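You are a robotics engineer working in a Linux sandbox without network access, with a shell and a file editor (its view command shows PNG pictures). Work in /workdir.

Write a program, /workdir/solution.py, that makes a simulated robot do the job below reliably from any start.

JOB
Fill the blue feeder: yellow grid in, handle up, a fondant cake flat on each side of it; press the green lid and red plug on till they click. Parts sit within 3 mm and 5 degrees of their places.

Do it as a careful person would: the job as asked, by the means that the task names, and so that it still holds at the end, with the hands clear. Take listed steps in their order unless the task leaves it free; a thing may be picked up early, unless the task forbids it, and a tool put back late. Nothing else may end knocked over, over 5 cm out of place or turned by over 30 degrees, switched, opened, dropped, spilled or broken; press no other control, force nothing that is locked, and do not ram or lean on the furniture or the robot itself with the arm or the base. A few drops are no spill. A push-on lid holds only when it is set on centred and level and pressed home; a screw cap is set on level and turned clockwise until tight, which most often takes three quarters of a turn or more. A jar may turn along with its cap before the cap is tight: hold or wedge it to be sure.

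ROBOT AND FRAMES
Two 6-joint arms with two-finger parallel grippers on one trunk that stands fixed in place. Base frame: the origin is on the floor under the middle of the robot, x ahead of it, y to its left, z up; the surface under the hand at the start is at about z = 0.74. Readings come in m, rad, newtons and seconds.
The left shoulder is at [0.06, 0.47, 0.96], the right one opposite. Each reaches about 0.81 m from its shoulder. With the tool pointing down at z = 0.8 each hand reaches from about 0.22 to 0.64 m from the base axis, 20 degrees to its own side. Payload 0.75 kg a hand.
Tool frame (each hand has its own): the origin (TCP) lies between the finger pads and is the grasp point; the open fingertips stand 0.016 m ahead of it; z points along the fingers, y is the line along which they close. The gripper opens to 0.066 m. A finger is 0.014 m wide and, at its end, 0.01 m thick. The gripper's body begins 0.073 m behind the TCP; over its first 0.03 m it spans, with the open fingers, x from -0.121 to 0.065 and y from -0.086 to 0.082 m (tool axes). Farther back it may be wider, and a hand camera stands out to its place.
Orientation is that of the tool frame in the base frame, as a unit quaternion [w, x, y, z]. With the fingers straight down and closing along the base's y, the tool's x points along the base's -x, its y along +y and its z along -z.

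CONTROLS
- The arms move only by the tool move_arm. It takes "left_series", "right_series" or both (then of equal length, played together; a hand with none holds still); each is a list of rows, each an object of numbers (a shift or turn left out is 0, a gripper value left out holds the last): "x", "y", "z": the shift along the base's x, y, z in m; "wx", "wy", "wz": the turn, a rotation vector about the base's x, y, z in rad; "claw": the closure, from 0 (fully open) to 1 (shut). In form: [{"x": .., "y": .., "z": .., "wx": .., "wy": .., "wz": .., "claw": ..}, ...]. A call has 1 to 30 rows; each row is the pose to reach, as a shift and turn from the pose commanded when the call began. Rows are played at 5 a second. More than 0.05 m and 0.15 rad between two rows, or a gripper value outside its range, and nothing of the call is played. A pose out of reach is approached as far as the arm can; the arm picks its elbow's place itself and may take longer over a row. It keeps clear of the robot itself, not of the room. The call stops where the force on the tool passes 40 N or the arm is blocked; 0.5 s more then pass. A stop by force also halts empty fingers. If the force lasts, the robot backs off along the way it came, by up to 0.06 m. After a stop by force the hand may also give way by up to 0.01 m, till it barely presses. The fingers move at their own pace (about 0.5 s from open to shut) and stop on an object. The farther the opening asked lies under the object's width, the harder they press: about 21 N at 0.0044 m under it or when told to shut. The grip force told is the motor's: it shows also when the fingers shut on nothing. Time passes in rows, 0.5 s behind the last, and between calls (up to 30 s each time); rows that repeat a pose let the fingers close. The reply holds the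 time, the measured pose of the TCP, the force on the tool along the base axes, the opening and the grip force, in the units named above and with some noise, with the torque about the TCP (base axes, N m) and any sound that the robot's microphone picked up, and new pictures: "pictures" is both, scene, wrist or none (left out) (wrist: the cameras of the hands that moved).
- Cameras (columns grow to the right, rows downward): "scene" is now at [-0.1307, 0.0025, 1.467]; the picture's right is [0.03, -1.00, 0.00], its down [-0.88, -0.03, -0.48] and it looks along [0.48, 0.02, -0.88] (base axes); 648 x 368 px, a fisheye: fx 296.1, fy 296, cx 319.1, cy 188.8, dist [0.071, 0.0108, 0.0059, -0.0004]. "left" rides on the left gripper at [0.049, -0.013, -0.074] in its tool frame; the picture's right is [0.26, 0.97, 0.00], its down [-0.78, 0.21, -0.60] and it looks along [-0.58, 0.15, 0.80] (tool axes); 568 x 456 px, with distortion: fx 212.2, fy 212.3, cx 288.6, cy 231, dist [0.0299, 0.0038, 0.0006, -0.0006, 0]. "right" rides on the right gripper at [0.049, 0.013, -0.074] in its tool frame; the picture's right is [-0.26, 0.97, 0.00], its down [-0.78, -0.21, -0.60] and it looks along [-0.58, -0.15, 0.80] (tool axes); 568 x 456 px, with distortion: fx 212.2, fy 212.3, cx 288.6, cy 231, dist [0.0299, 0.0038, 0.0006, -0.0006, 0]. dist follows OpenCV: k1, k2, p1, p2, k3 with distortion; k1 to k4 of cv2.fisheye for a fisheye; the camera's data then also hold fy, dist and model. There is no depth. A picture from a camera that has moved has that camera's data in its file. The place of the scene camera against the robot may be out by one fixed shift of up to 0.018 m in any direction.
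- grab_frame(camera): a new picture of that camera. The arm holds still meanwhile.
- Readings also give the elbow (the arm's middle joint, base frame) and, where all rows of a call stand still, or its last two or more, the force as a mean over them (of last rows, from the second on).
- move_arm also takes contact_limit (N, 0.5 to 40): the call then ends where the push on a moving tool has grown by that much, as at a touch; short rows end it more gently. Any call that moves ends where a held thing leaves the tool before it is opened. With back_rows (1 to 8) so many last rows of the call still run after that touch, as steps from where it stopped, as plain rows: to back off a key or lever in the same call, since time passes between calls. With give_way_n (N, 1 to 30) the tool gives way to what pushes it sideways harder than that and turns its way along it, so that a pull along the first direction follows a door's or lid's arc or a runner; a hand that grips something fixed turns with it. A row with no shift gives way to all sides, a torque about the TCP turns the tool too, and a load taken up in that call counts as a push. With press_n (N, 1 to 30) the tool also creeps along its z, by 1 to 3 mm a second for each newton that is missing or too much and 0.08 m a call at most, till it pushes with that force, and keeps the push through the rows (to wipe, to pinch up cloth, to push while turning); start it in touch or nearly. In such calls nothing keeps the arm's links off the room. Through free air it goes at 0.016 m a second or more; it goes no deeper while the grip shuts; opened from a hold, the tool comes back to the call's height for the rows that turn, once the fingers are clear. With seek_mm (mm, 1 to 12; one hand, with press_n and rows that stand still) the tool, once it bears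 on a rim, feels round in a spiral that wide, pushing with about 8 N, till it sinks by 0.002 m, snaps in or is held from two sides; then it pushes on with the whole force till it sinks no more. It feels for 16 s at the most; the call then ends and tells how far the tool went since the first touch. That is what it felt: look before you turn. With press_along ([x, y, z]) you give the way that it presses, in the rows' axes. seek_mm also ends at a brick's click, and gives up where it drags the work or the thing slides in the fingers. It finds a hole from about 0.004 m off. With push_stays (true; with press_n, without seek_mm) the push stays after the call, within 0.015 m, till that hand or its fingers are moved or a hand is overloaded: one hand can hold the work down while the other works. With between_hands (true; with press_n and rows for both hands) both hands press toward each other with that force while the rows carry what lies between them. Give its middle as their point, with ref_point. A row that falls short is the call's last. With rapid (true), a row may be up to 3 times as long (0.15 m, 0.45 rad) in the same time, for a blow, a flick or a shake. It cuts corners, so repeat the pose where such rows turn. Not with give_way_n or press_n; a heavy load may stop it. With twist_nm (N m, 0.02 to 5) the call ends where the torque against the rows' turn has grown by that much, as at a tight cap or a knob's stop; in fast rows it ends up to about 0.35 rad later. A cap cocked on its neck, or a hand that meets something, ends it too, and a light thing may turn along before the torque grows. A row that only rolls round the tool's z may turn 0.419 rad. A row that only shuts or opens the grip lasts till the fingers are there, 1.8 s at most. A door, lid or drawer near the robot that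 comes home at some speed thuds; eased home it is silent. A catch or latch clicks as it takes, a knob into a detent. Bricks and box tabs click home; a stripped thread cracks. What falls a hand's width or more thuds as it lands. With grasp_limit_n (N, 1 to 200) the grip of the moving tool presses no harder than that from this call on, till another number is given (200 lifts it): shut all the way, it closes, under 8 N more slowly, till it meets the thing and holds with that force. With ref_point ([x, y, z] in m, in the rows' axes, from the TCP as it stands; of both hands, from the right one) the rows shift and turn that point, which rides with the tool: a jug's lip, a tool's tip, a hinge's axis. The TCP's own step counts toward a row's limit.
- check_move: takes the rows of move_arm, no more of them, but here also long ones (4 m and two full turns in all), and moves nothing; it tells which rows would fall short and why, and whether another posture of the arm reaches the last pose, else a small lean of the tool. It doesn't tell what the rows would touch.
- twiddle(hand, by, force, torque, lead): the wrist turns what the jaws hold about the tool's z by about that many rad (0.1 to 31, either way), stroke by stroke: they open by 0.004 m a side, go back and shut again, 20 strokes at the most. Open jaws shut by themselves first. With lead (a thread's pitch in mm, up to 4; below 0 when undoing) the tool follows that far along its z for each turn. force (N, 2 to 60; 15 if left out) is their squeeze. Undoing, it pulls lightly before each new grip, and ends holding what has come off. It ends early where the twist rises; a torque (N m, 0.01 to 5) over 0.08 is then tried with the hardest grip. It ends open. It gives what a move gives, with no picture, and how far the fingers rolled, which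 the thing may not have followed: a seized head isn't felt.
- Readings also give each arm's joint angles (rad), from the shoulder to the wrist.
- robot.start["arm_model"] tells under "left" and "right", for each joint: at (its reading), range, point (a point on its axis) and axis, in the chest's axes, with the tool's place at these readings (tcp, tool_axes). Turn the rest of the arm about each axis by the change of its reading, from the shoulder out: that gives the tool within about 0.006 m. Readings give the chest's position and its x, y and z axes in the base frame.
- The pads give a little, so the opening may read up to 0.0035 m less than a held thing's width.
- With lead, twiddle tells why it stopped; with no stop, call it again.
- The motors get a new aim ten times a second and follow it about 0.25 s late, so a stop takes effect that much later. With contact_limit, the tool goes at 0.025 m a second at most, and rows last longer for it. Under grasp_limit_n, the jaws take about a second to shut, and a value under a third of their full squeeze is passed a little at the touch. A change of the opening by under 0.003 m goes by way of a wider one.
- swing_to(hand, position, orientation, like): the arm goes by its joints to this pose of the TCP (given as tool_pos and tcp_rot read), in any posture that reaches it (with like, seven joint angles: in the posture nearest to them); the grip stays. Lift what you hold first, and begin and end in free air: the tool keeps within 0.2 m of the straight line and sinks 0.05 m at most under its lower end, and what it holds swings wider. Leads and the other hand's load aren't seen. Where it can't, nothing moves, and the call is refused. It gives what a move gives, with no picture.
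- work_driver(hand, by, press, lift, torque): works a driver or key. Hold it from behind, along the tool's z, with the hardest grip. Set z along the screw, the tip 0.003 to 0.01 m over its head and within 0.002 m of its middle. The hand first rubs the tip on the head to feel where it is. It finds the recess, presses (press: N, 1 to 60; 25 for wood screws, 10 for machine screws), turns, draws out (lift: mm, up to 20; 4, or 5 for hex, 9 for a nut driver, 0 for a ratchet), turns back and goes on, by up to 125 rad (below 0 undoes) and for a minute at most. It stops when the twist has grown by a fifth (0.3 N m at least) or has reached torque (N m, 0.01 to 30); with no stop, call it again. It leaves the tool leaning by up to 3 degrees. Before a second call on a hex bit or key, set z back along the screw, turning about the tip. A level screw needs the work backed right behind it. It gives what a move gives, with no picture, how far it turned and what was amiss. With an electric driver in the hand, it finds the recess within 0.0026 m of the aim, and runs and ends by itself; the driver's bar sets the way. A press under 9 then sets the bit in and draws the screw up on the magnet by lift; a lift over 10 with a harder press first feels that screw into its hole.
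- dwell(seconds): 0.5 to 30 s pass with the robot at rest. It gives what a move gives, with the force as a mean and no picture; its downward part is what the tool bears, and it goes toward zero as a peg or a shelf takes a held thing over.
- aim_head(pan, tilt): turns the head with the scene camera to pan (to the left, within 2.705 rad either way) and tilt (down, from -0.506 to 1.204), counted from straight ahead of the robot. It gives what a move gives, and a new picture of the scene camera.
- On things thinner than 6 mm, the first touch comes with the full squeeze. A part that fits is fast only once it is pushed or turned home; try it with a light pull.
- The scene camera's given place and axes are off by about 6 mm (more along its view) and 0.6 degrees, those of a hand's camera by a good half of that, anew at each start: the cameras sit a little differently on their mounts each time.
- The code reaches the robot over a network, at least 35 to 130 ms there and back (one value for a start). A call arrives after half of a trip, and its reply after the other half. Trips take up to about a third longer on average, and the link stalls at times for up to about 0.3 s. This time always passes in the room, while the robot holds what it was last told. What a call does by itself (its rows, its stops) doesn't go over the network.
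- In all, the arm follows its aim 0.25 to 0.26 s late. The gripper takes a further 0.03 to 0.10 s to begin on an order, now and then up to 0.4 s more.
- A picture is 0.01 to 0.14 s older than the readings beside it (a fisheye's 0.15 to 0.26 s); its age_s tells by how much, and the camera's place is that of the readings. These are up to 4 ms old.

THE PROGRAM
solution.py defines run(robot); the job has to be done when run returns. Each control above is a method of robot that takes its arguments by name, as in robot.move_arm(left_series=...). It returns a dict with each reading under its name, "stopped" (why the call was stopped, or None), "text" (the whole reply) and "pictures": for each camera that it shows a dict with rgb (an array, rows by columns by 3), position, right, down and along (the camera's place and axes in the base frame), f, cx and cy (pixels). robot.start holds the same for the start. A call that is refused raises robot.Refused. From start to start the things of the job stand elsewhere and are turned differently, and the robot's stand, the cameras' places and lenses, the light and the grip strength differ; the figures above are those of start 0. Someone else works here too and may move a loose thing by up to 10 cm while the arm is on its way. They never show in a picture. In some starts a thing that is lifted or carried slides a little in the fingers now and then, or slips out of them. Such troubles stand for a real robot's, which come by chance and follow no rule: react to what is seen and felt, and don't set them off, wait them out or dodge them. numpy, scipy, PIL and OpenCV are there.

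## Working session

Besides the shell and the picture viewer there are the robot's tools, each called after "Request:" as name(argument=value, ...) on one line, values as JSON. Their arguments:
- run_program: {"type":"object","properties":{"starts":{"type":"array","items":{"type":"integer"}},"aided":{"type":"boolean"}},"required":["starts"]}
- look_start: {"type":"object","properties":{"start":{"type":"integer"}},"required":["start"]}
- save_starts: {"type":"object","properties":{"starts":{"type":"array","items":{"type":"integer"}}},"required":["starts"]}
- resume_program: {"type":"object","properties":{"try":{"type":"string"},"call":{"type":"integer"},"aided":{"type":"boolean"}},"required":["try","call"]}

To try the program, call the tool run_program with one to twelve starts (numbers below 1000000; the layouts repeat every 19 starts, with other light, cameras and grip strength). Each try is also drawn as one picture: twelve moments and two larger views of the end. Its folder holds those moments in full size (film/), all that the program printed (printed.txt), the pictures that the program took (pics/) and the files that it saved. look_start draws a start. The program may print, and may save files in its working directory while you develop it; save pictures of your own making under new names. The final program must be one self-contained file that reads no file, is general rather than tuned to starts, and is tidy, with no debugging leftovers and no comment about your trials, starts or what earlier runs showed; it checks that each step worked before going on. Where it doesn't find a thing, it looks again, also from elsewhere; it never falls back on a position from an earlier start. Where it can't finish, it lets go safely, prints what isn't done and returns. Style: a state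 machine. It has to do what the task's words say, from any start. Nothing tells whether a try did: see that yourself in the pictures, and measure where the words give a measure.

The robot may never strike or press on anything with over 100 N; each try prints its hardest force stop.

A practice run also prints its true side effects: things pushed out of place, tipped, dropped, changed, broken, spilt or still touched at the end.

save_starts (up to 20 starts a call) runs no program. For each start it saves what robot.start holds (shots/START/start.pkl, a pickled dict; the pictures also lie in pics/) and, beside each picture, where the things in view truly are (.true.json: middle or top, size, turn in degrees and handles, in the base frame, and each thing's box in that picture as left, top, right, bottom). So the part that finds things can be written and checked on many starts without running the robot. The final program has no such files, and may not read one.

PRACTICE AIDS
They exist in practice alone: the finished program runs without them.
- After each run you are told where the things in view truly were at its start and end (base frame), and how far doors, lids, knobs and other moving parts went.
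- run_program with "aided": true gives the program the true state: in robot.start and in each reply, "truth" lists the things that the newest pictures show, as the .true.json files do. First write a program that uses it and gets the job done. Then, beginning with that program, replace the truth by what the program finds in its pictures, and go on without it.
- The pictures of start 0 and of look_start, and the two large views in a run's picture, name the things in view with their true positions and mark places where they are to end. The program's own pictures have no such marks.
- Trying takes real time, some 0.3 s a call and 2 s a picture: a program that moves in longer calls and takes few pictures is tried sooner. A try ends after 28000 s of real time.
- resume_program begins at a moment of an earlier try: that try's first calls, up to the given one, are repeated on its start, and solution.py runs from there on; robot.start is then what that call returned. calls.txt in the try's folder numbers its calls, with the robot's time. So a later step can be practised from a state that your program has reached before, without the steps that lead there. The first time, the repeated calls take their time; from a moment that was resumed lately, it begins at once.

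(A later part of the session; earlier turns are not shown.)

View /workdir/my/scenes0.png

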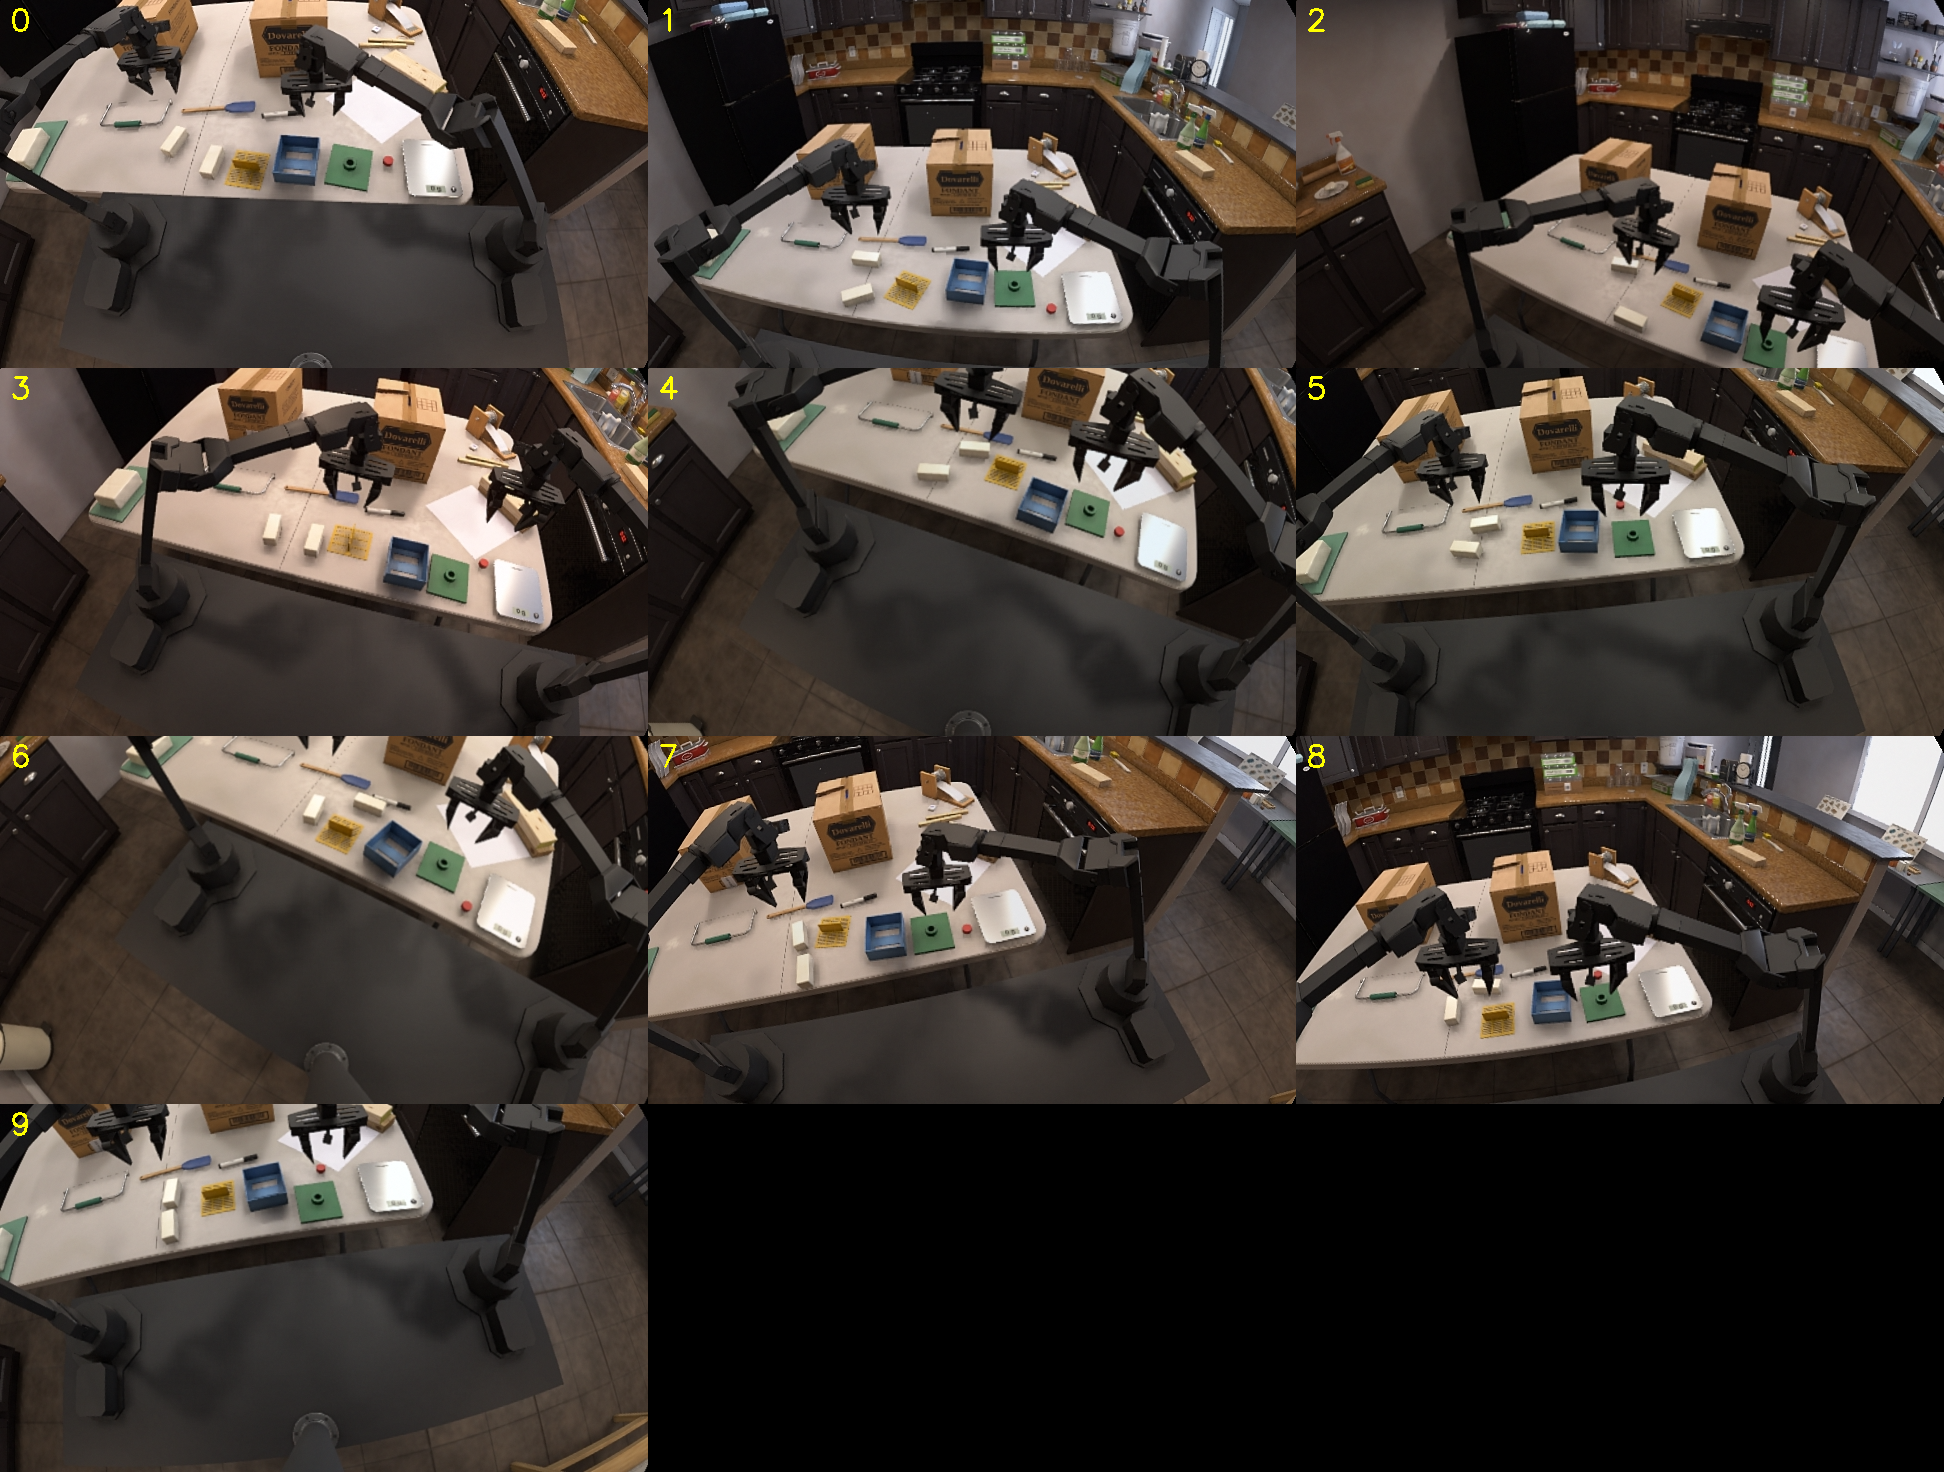

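View /workdir/my/scenes1.png

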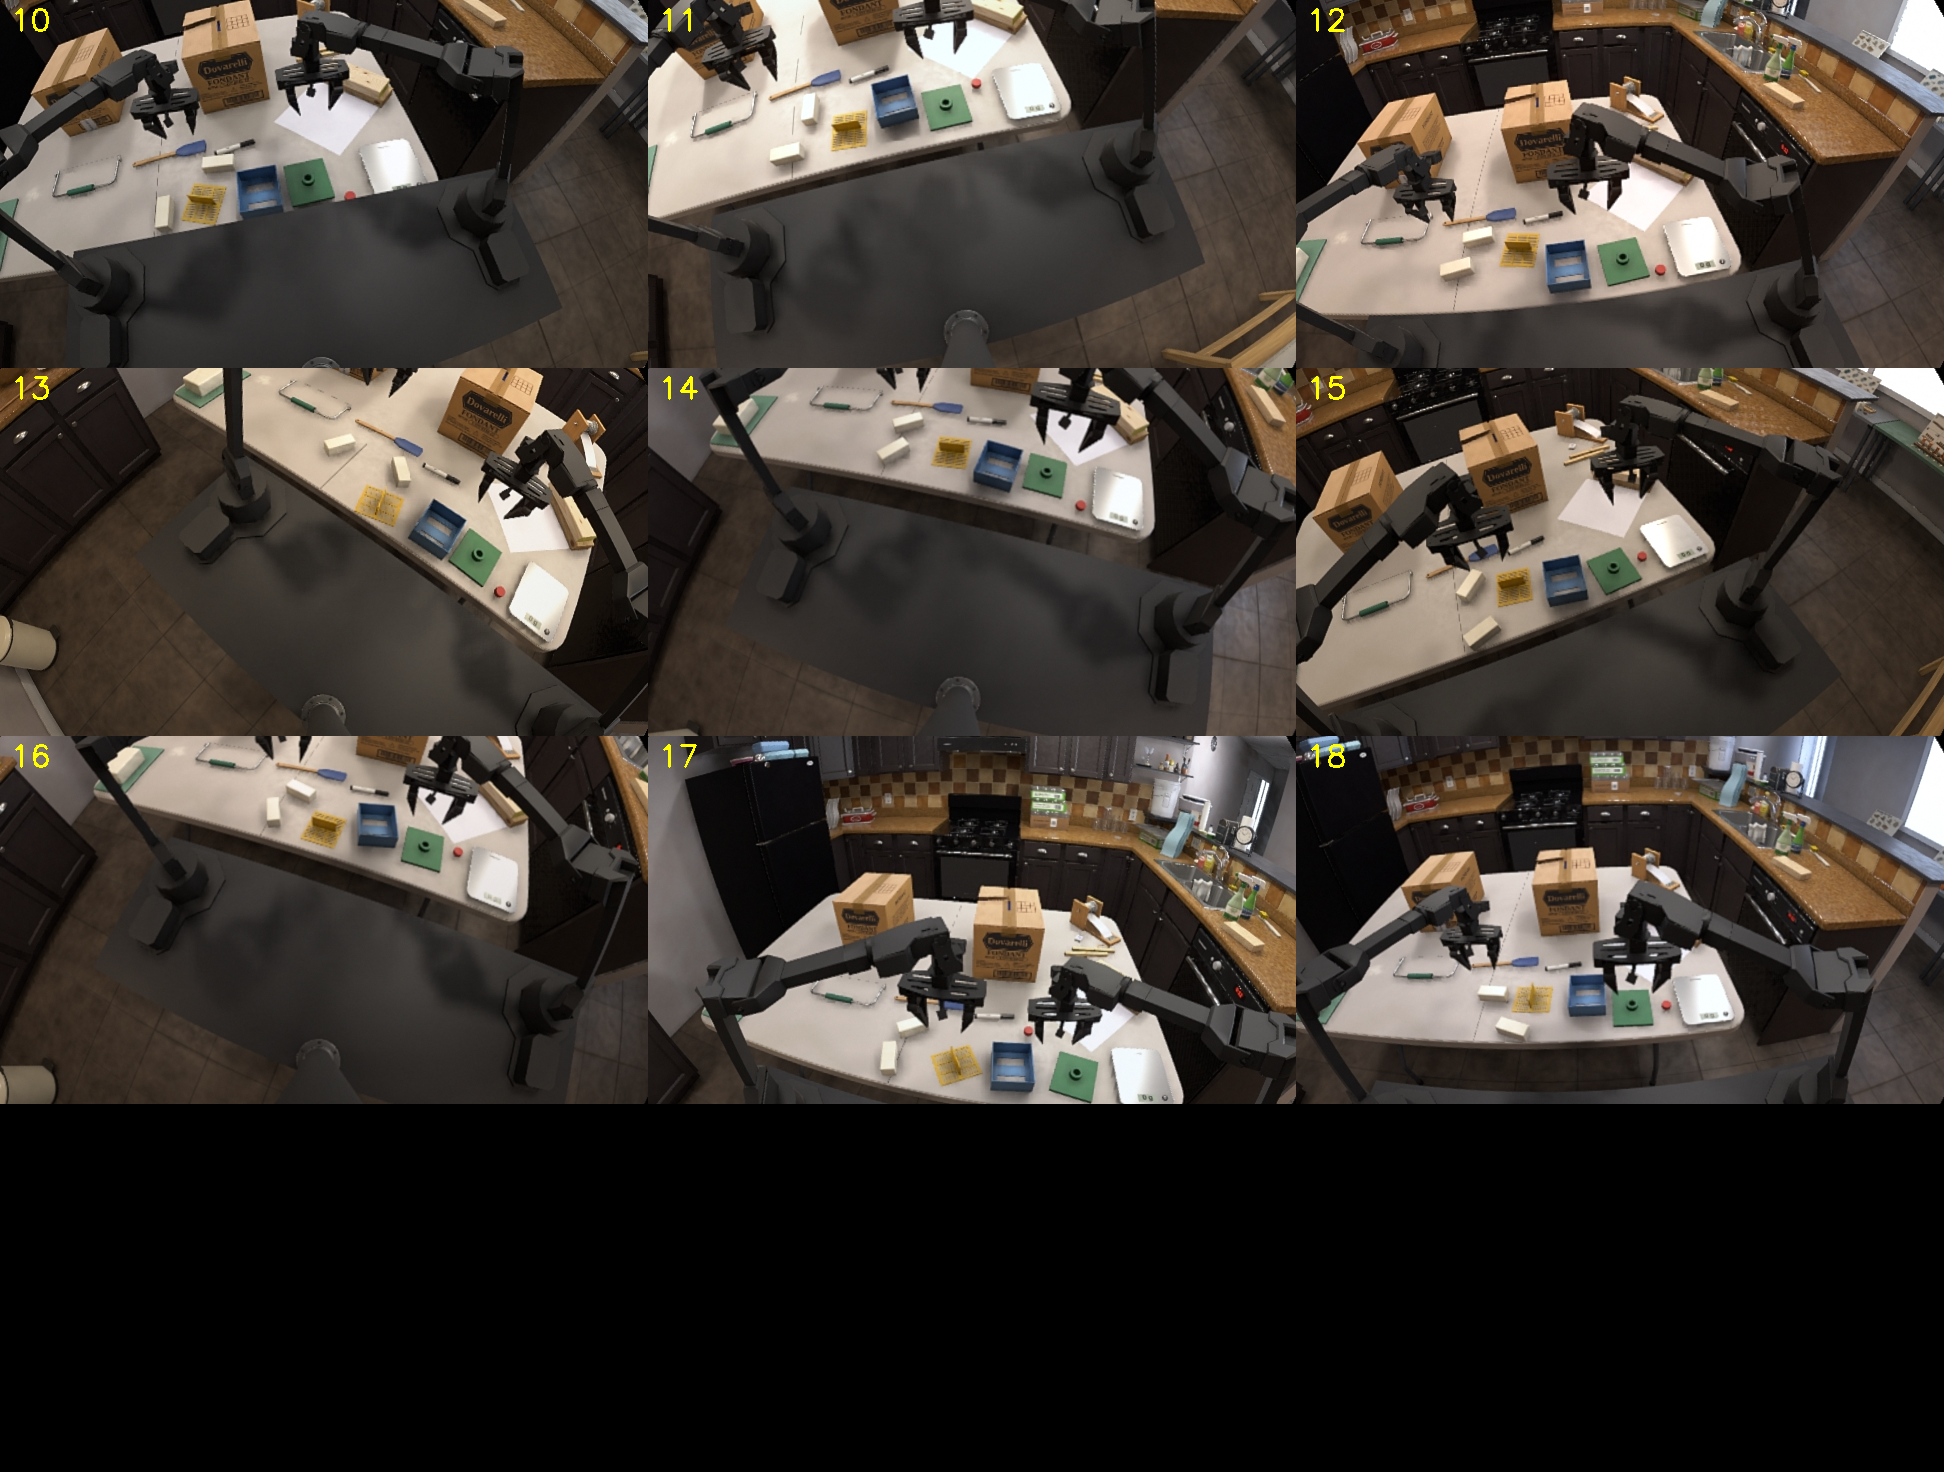

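```bash
cd /workdir; python3 -c "
import pickle,numpy as np,cv2
for cam in ['left','right']:
  ims=[]
  for i in [0,3,6,7,10,12,13,15,17]:
    s=pickle.load(open(f'shots/{i}/start.pkl','rb'))
    im=s['pictures'][cam]['rgb'].copy()
    cv2.putText(im,str(i),(10,30),0,1,(255,255,0),2)
    ims.append(im)
  M=np.vstack([np.hstack(ims[r*3:r*3+3]) for r in range(3)])
  cv2.imwrite(f'my/{cam}.png',M[:,:,::-1])
"
```

```text
(no output)
```

View /workdir/my/left.png

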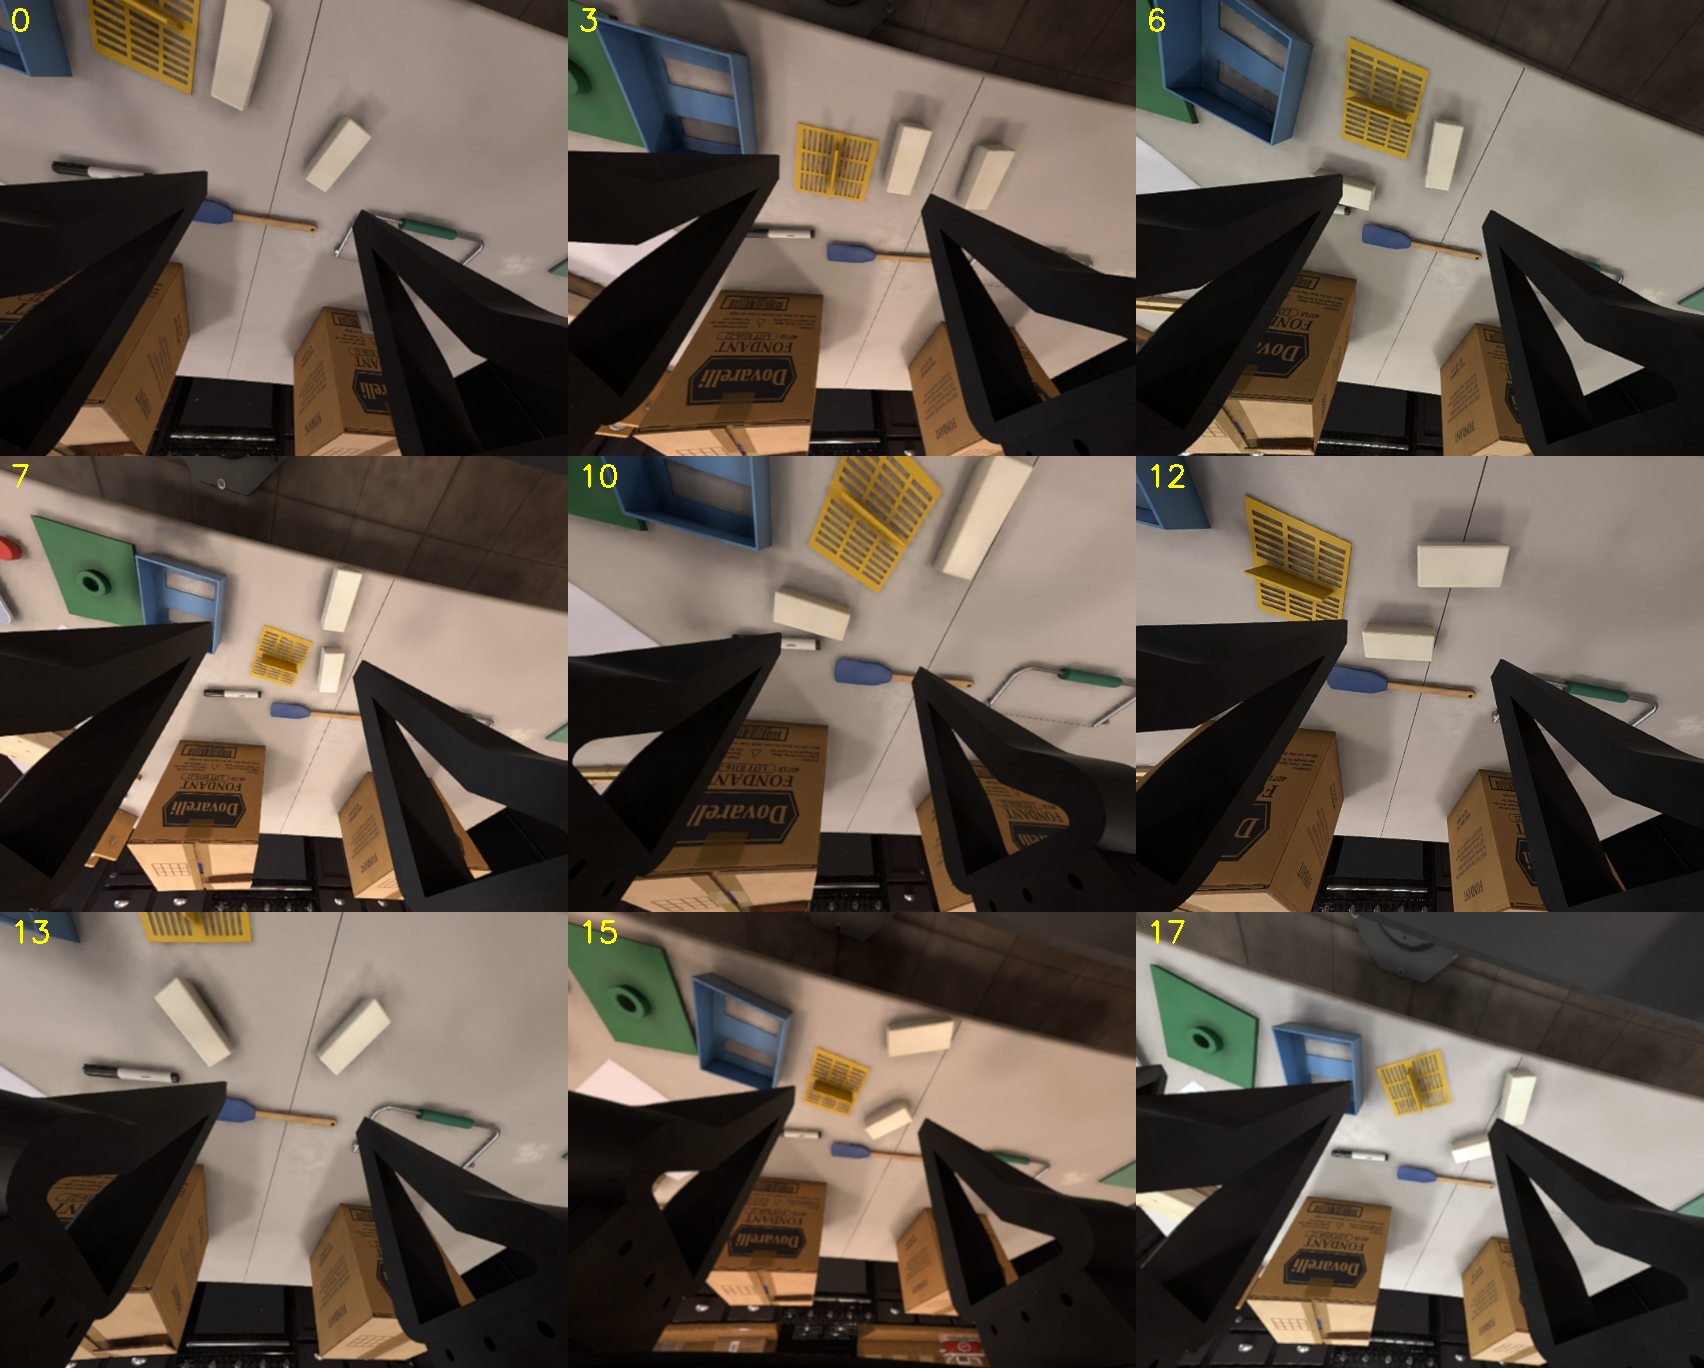

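View /workdir/my/right.png

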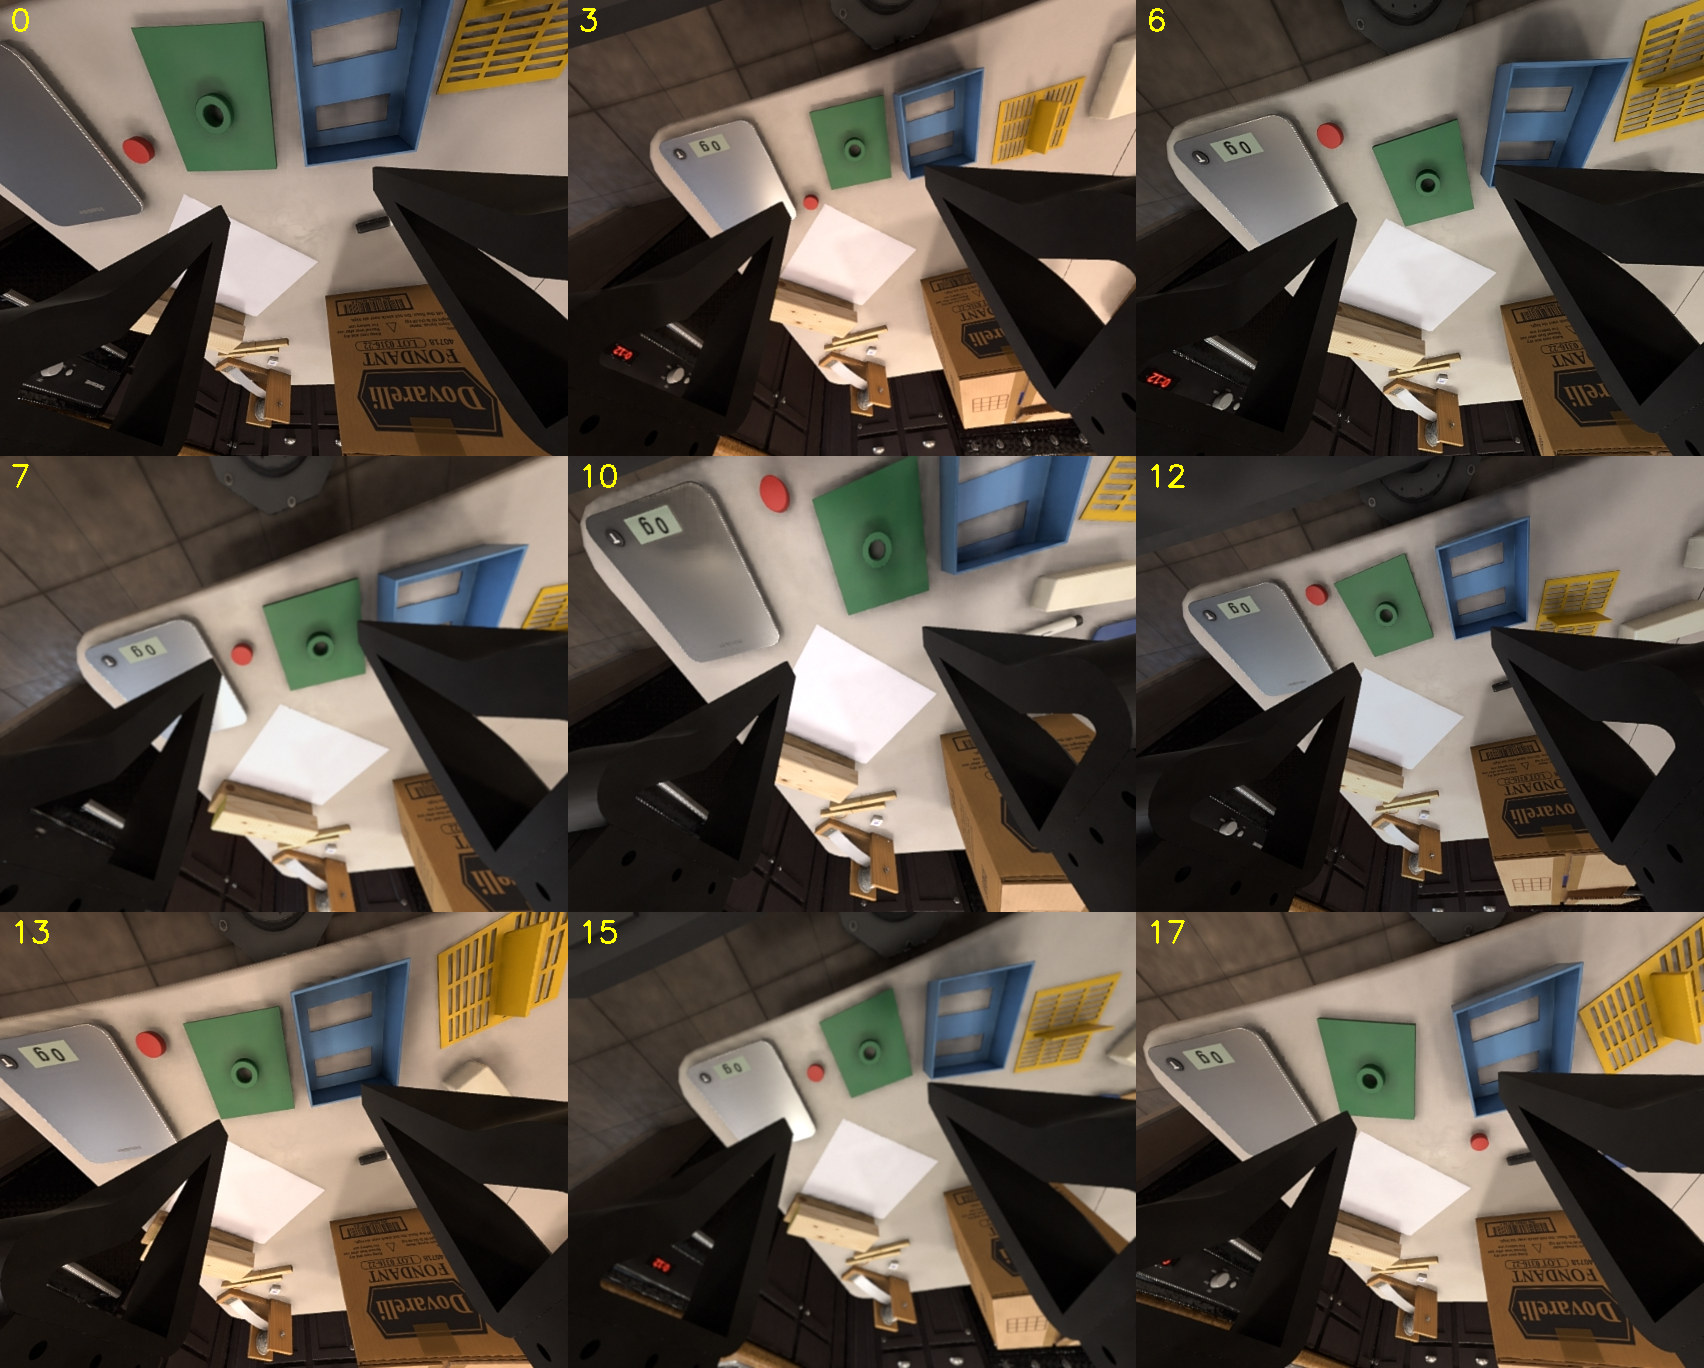

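```bash
mkdir -p /workdir/dev && cd /workdir && cat > dev/xlib.py <<'EOF'
import pickle, numpy as np, cv2
from scipy.spatial.transform import Rotation as Rot
def qmat(q): return Rot.from_quat([q[1],q[2],q[3],q[0]]).as_matrix()
def rv(v): return Rot.from_rotvec(v).as_matrix()
DOWN=np.diag([-1.,1,-1])
def orient(yaw,tilt):
    # yaw: heading that the camera looks along; tilt: fingers lean forward along that heading
    return rv([0,0,np.radians(yaw)])@rv([0,-np.radians(tilt),0])@DOWN
class X:
    def __init__(s,robot):
        s.r=robot; s.last=robot.start; s.log=[('start',{},robot.start,None)]
        s.cmd={h:[np.array(s.last[h+'_tool_pos']),qmat(s.last[h+'_tcp_rot'])] for h in('left','right')}
    def rec(s,name,kw,rep):
        s.last=rep if 'left_tool_pos' in rep else s.last
        s.log.append((name,kw,rep,{h:[c[0].copy(),c[1].copy()] for h,c in s.cmd.items()}))
        return rep
    def pose(s,h): return np.array(s.last[h+'_tool_pos']),qmat(s.last[h+'_tcp_rot'])
    def go(s,h,p,R=None,claw=None,step=0.03,hold=1,**kw):
        p0,R0=s.cmd[h]
        if R is None: R=R0
        d=np.array(p)-p0; w=Rot.from_matrix(R@R0.T).as_rotvec()
        n=int(max(1,np.ceil(np.linalg.norm(d)/step),np.ceil(np.linalg.norm(w)/0.12)))
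        if n+hold>30:
            s.go(h,p0+d/2,rv(w/2)@R0,claw,step,0); return s.go(h,p,R,claw,step,hold,**kw)
        rows=[]
        for i in list(range(1,n+1))+[n]*hold:
            a=i/n
            row=dict(zip(['x','y','z','wx','wy','wz'],map(float,np.r_[d*a,w*a])))
            if claw is not None: row['claw']=claw
            rows.append(row)
        rep=s.r.move_arm(**{h+'_series':rows},**kw)
        s.cmd[h]=[np.array(p,float),R]
        s.rec('move',dict(h=h,**kw),rep)
        pm,Rm=s.pose(h)
        print(len(s.log)-1,h,'cmd',np.round(p,4),'err',np.round((pm-p)*1000,1),np.round(np.degrees(Rot.from_matrix(Rm@R.T).as_rotvec()),2),'F',rep[h+'_contact_force'],'w',rep[h+'_width'],rep['stopped'])
        return rep
    def frame(s,c):
        return s.rec('frame',dict(c=c),s.r.grab_frame(camera=c))
    def save(s):
        pickle.dump(s.log,open('log.pkl','wb'))
EOF
cat dev/xlib.py > solution.py; cat >> solution.py <<'EOF'
def run(robot):
    x=X(robot)
    try:
        T={}
        for t in robot.start['truth']:
            if isinstance(t,dict) and 'centre' in t: T.setdefault(t['name'],np.array(t['centre']))
        print(T)
        F=T['fondant feeder'];G=T['bee grid'];L=T['feeder lid'];P=T['vent plug']
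        r=x.go('right',[0.33,-0.25,0.95],orient(0,0)); print(r['text']); print(r.keys())
        def at(c,z,dx=0,dy=0): return np.array([c[0]+dx,c[1]+dy,z])
        W=dict(pictures='wrist')
        r=x.go('left',at(G,0.85,0.0),orient(0,0),**W); print(r['text'])
        x.go('left',at(G,0.815,0.0),orient(0,0),**W)
        x.go('left',at(G,0.815,0.0),orient(-90,0),**W)
        x.go('left',at(G,0.815,0.0),orient(-60,25),**W)
        x.go('left',at(F,0.86,0.0),orient(-60,25),**W)
        x.go('left',at(F,0.86,0.0),orient(-90,0),**W)
        x.go('left',at(F,0.825,0.0),orient(-90,0),**W)
        x.go('left',at(F,0.825,0.0),orient(0,0),**W)
        x.go('left',at(F,0.86,0.0),orient(0,0),**W)
        x.go('left',at(F,0.86,0.03),orient(0,-15),**W)
        x.go('left',[0.36,0.3,0.92],orient(-45,0),**W)
        x.go('right',at(L,0.84),orient(0,0),**W)
        x.go('right',at(L,0.80),orient(0,0),**W)
        x.go('right',at(L,0.80),orient(60,0),**W)
        x.go('right',at(L,0.81,-0.01,-0.02),orient(60,35),**W)
        x.go('right',at(P,0.83),orient(0,0),**W)
        x.go('right',at(P,0.79),orient(0,0),**W)
        x.go('right',at(P,0.785),orient(45,20),**W)
        x.go('right',at(P,0.785),orient(45,40),**W)
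        x.go('right',[0.36,-0.12,0.92],orient(80,45),**W)
        x.go('left',[0.37,0.02,0.90],orient(-90,0),**W)
        r=x.frame('right'); print(r.keys(), r['text'])
        x.go('left',[0.37,0.02,0.90],orient(-90,0),claw=1,hold=4,**W)
        x.frame('right')
        x.go('left',[0.37,0.05,0.90],orient(0,0),claw=1,**W)
        x.frame('right')
        x.go('left',[0.37,0.05,0.90],orient(0,0),claw=0.4,hold=4,**W)
        x.frame('right')
        x.rec('head',{},robot.aim_head(pan=0.0,tilt=0.9))
    finally:
        x.save()
EOF
```

```text
(no output)
```

Request:
run_program(starts=[0], aided=true)

```text
start 0: the program ran to its end; ended at 57 s after 30 calls; force stops 0; side effects: none; picture: runs/003_start0/film.png
truly, at the start (base frame, m): fondant feeder middle [0.34, 0.064, 0.767], turned -94.0 degrees; bee grid middle [0.319, 0.212, 0.762], turned -97.0 degrees; fondant cake middle [0.406, 0.47, 0.759], turned 162.0 degrees; fondant cake middle [0.329, 0.319, 0.759], turned 171.0 degrees; feeder lid middle [0.335, -0.087, 0.754], turned -100.0 degrees; vent plug middle [0.354, -0.201, 0.751], turned 70.0 degrees; marker pen middle [0.53, 0.13, 0.749], turned -82.0 degrees; silicone spatula middle [0.56, 0.36, 0.746], turned -86.0 degrees; top wax paper sheet middle [0.614, -0.193, 0.741]; middle wax paper sheet middle [0.613, -0.195, 0.741]; bottom wax paper sheet middle [0.612, -0.197, 0.74]; kitchen scale middle [0.34, -0.335, 0.749], turned -90.0 degrees; wire bow middle [0.548, 0.7, 0.75], turned -90.0 degrees; opened carton front flap middle [0.788, 0.117, 0.985], turned to -0.0 degrees (shut 0.0, open 150.0)
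truly, at the end (base frame, m): fondant feeder middle [0.34, 0.064, 0.767], turned -94.0 degrees; bee grid middle [0.319, 0.212, 0.762], turned -97.0 degrees; fondant cake middle [0.406, 0.47, 0.759], turned 162.0 degrees; fondant cake middle [0.329, 0.319, 0.759], turned 171.0 degrees; feeder lid middle [0.335, -0.087, 0.754], turned -100.0 degrees; vent plug middle [0.354, -0.201, 0.751], turned 70.0 degrees; marker pen middle [0.53, 0.13, 0.749], turned -82.0 degrees; kitchen scale middle [0.34, -0.335, 0.749], turned -90.0 degrees; bottom wax paper sheet middle [0.612, -0.197, 0.74]; middle wax paper sheet middle [0.613, -0.195, 0.741]; top wax paper sheet middle [0.614, -0.193, 0.741]; silicone spatula middle [0.56, 0.36, 0.746], turned -86.0 degrees; yellow-ended wooden block middle [0.719, -0.322, 0.797], turned -135.0 degrees; opened carton front flap middle [0.788, 0.117, 0.985], turned to -0.0 degrees (shut 0.0, open 150.0)
truly, parts that move: opened carton front flap turns from 0 (shut) to 150 (open) degrees: -0 at the start, -0 to -0 on the way, -0 at the end; kitchen scale tare button slides from 0 (shut) to 2 (open) mm: -0 at the start, -0 to -0 on the way, -0 at the end
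9 0.212 0.815] err [0.5 0.  3.5] [ 0.   -0.46  0.  ] F [1.6, -0.6, 3.5] w 0.0661 None
4 left cmd [0.319 0.212 0.815] err [-1.7  1.9  1.3] [-0.73  0.73 -0.  ] F [-2.5, 2.3, 1.6] w 0.0661 None
5 left cmd [0.319 0.212 0.815] err [-2.2  0.2 -3.3] [-0.14  0.87 -0.66] F [3.6, -5.0, -4.3] w 0.0661 None
6 left cmd [0.34  0.064 0.86 ] err [-1.3  5.2 -2.7] [-0.34  0.5  -0.15] F [-5.0, 6.6, 0.5] w 0.0661 None
7 left cmd [0.34  0.064 0.86 ] err [-1.4  4.2 -1.7] [-0.24  0.73  0.49] F [-6.5, 9.3, 0.4] w 0.0661 None
8 left cmd [0.34  0.064 0.825] err [0.8 1.3 1.6] [-0.32  0.49  0.49] F [1.0, -0.8, 3.8] w 0.0661 None
9 left cmd [0.34  0.064 0.825] err [ 0.4  2.8 -0.9] [ 0.46 -0.34  0.  ] F [-2.8, 4.7, 0.9] w 0.0661 None
10 left cmd [0.34  0.064 0.86 ] err [ -2.5   5.4 -15.9] [2.06 0.8  0.  ] F [0.6, -1.0, -6.7] w 0.0661 None
11 left cmd [0.37  0.064 0.86 ] err [-1.2  3.7 -1.9] [ 0.47 -0.41  0.05] F [-9.4, 10.2, 0.3] w 0.0661 None
12 left cmd [0.36 0.3  0.92] err [-0.3  0.9 -5.5] [0.02 1.23 0.08] F [7.9, -5.3, -1.0] w 0.0661 None
13 right cmd [ 0.335 -0.087  0.84 ] err [-1.9 -3.9  6.4] [ 0.34 -0.11  0.11] F [-4.2, -7.1, 0.8] w 0.0658 None
14 right cmd [ 0.335 -0.087  0.8  ] err [ 0.  -0.9  9.3] [ 0.92 -0.46  0.11] F [0.4, 1.1, 3.3] w 0.0658 None
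15 right cmd [ 0.335 -0.087  0.8  ] err [-2.6 -2.8  5.8] [0.59 1.27 0.  ] F [-4.2, -5.2, 1.9] w 0.0658 None
16 right cmd [ 0.325 -0.107  0.81 ] err [-3.2 -1.  -0.4] [-0.14  1.7   1.14] F [4.7, 7.2, -4.3] w 0.0658 None
17 right cmd [ 0.354 -0.201  0.83 ] err [-3.5 -2.8  7.8] [ 0.8  -0.34  0.46] F [-5.4, -5.0, 1.0] w 0.0658 None
18 right cmd [ 0.354 -0.201  0.79 ] err [-0.5  0.4 11.2] [ 1.03 -0.69  0.23] F [0.5, 1.2, 2.4] w 0.0658 None
19 right cmd [ 0.354 -0.201  0.785] err [-2.7 -1.7  2.3] [0.26 1.53 0.29] F [5.5, 5.3, -5.5] w 0.0658 None
20 right cmd [ 0.354 -0.201  0.785] err [-4.2 -1.1  2.4] [-8.3  10.    1.21] F [5.8, 5.2, -4.9] w 0.0658 None
21 right cmd [ 0.36 -0.12  0.92] err [-4.  -2.6 -1.4] [-12.3    4.4    0.68] F [0.0, 0.7, -4.3] w 0.0658 None
22 left cmd [0.37 0.02 0.9 ] err [-1.6  3.3 -3.7] [-0.    0.97  0.32] F [-9.7, 12.1, -1.4] w 0.0661 None
dict_keys(['stopped', 'text', 'taken', 'truth', 'pictures']) taken
24 left cmd [0.37 0.02 0.9 ] err [-1.5  3.1 -3.7] [-0.    0.97  0.32] F [-6.3, 8.6, -0.5] w 0.0 None
26 left cmd [0.37 0.05 0.9 ] err [ -1.3   1.5 -14.9] [ 1.6   0.57 -0.23] F [10.3, -13.7, -0.8] w 0.0 None
28 left cmd [0.37 0.05 0.9 ] err [ -1.5   2.6 -14.2] [ 1.83  0.69 -0.11] F [-6.3, 7.5, -2.0] w 0.0401 None
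```

```bash
cd /workdir/runs/003_start0; ls -R . | head -80; head -c 4500 printed.txt; cat calls.txt | head -8
```

```text
.:
calls.txt
film
film.png
log.pkl
pics
printed.txt
solution.py

./film:
00_0s.png
01_5s.png
02_12s.png
03_18s.png
04_24s.png
05_30s.png
06_38s.png
07_45s.png
08_50s.png
09_56s.png
10_57s.png
11_57s.png

./pics:
000_left.json
000_left.png
000_right.json
000_right.png
000_scene.json
000_scene.png
002_left.json
002_left.png
004_left.json
004_left.png
005_left.json
005_left.png
006_left.json
006_left.png
008_left.json
008_left.png
009_left.json
009_left.png
010_left.json
010_left.png
012_left.json
012_left.png
013_left.json
013_left.png
014_left.json
014_left.png
016_left.json
016_left.png
017_right.json
017_right.png
018_right.json
018_right.png
020_right.json
020_right.png
021_right.json
021_right.png
022_right.json
022_right.png
024_right.json
024_right.png
025_right.json
025_right.png
026_right.json
026_right.png
027_right.json
027_right.png
029_left.json
029_left.png
030_right.json
030_right.png
031_left.json
031_left.png
032_right.json
032_right.png
034_left.json
034_left.png
{'fondant feeder': array([0.34 , 0.064, 0.767]), 'bee grid': array([0.319, 0.212, 0.762]), 'fondant cake': array([0.406, 0.47 , 0.759]), 'feeder lid': array([ 0.335, -0.087,  0.754]), 'vent plug': array([ 0.354, -0.201,  0.751]), 'marker pen': array([0.53 , 0.13 , 0.749]), 'silicone spatula': array([0.56 , 0.36 , 0.746]), 'top wax paper sheet': array([ 0.614, -0.193,  0.741]), 'middle wax paper sheet': array([ 0.613, -0.195,  0.741]), 'bottom wax paper sheet': array([ 0.612, -0.197,  0.74 ]), 'kitchen scale': array([ 0.34 , -0.335,  0.749]), 'wire bow': array([0.548, 0.7  , 0.75 ]), 'opened carton front flap': array([0.788, 0.117, 0.985])}
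1 right cmd [ 0.33 -0.25  0.95] err [-0.1 -1.1  2.7] [-0.11  0.34 -0.11] F [7.2, 5.4, -0.3] w 0.0658 None
t: 2.6
left_tool_pos: [0.3735, 0.3857, 1.0191]
left_tcp_rot: [-0.006, 0.001, 1.0, 0.001]
left_contact_force: [3.9, -0.8, 1.3]
left_moment: [0.12, 0.19, 0.02]
left_width: 0.0661
left_grip_force: 0.0
left_joint angles: [0.262, -0.096, 0.0, 1.819, 0.002, 1.433, 0.258]
left_elbow: [0.0897, 0.4608, 1.2629]
right_tool_pos: [0.3299, -0.2511, 0.9527]
right_tcp_rot: [-0.003, 0.001, 1.0, -0.001]
right_contact_force: [7.2, 5.4, -0.3]
right_moment: [-0.2, 0.11, -0.02]
right_width: 0.0658
right_grip_force: 0.0
right_joint angles: [0.679, 0.028, 0.0, 1.902, 0.003, 1.218, 0.679]
right_elbow: [0.1139, -0.4278, 1.259]
right joints allow a turn about the tool's z of: [2.269, -3.665]
chest position: [-0.0, -0.0001, 0.96]
chest axes: [[1.0, 0.0, 0.0], [0.0, 1.0, 0.0], [0.0, 0.0, 1.0]]
head pan, tilt: [0.033, 1.072]
dict_keys(['stopped', 'text', 't', 'left_tool_pos', 'left_tcp_rot', 'left_contact_force', 'left_moment', 'left_width', 'left_grip_force', 'left_joint angles', 'left_elbow', 'right_tool_pos', 'right_tcp_rot', 'right_contact_force', 'right_moment', 'right_width', 'right_grip_force', 'right_joint angles', 'right_elbow', "right joints allow a turn about the tool's z of", 'chest position', 'chest axes', 'head pan, tilt', 'truth', 'pictures'])
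2 left cmd [0.319 0.212 0.85 ] err [-3.7  4.7  1.4] [ 0.46  0.   -0.11] F [-5.2, 4.8, 1.4] w 0.0661 None
t: 5.3
left_tool_pos: [0.3153, 0.2167, 0.8514]
left_tcp_rot: [0.0, 0.001, 1.0, 0.004]
left_contact_force: [-5.2, 4.8, 1.4]
left_moment: [0.18, 0.19, -0.01]
left_width: 0.0661
left_grip_force: 0.1
left_joint angles: [0.785, 0.23, 0.0, 2.014, -0.009, 0.904, 0.789]
left_elbow: [0.1485, 0.3818, 1.2405]
right_tool_pos: [0.3297, -0.2513, 0.9528]
right_tcp_rot: [-0.003, 0.001, 1.0, -0.001]
right_contact_force: [6.3, 4.9, -0.9]
right_moment: [-0.09, 0.02, 0.02]
right_width: 0.0658
right_grip_force: 0.0
right_joint angles: [0.679, 0.028, 0.0, 1.902, 0.005, 1.218, 0.679]
right_elbow: [0.1139, -0.4278, 1.259]
left joints allow a turn about the tool's z of: [3.84, -2.269]
chest position: [-0.0, -0.0001, 0.96]
chest axes: [[1.0, 0.0, 0.0], [0.0, 1.0, 0.0], [0.0, 0.0, 1.0]]
head pan, tilt: [0.033, 1.072]
3 left cmd [0.319 0.212 0.815] err [0.5 0.  3.5] [ 0.   -0.46  0.  ] F [1.6, -0.6, 3.5] w 0.0661 None
4 left cmd [0.319 0.212 0.815] err [-1.7  1.9  1.3] [-0.73  0.73 -0.  ] F [-2.5, 2.3, 1.6] w 0.0661 None
5 left cmd [0.319 0.212 0.815] err [-2.2  0.2 -3.3] [-0.14  0.87 -0.66] F [3.6, -5.0, -4.3] w 0.0661 None
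6 left cmd [0.34  0.064 0.86 ] err [-1.3  5.2 -2.7] [-0.34  0.5  -0.15] F [-5.0, 6.6, 0.5] w 0.0661 None
7 left cmd [0.34  0.064 0.86 ] err [-1.4  4.2 -1.7] [-0.24  0.73  0.49] F [-6.5, 9.3, 0.4] w 0.0661 None
8 left cmd [0.34  0.064 0.825] err [0.8 1.3 1.6] [-0.32  0.49  0.49] F [1.0, -0.8, 3.8] w 0.0661 None
9 left cmd [0.34  0.064 0.825] err [ 0.4  2.8 -0.9] [ 0.46 -0.34  0.  ] F [-2.8, 4.7, 0.9] w 0.0661 None
10 left cmd [0.34  0.064 0.86 ] err [ -2.5   5.4 -15.9] [2.06 0.8  0.  ] F [0.6, -1.0, -6.7] w 0.0661 None
11 left cmd [0.37  0.064 0.86 ] err [-1.2  3.7 -1.9] [ 0.47 -0.41  0.05] F [-9.4, 10.2, 0.3] w 0.0661 None
12 left cmd [0.36 0.3  0.92] err [-0.3  0.9 -5.5] [0.02 1.23 0.08] F [7.9, -5.3, -1.0] w 0.0661 None
13 right cmd [ 0.335 -0.087  0.84 ] err [-1.9 -3.9  6.4] [ 0.34 -0.11  0.11] F [-4.2, -7.1, 0.8] w 0.0658 None
14 right cmd [ 0.335 -0.087  0.8  ] err [ 0.  -0.9  9.3] [ 0.92 -0.46  0.11] F [0.4, 1.1, 3.3] w 0.0658 None
15 right cmd [ 0.335 -0.087  0.8  ] err [-2.6 -2.8  5.8] [0.59 1.27 0.  ] F [-4.2, -5.2, 1.9] w 0.0658 None
16 right cmd [ 0.325 -0.107  0.81 ] err [-3.2 -1.  -0.4] [-0.14  1.7   1.14] F [4.7, 7.2, -4.3] w 0.0658 None
17 right cmd [ 0.354 -0.201  0.83 ] err [-3.5 -2.8  7.8] [ 0.8  -0.34  0.46] F [-5.4, -5.0, 1.0] w 0.0658 N1 2.6 s move_arm
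2 5.3 s move_arm
3 6.5 s move_arm
4 10.1 s move_arm
5 12.2 s move_arm
6 14.3 s move_arm
7 16.3 s move_arm
8 17.5 s move_arm
```

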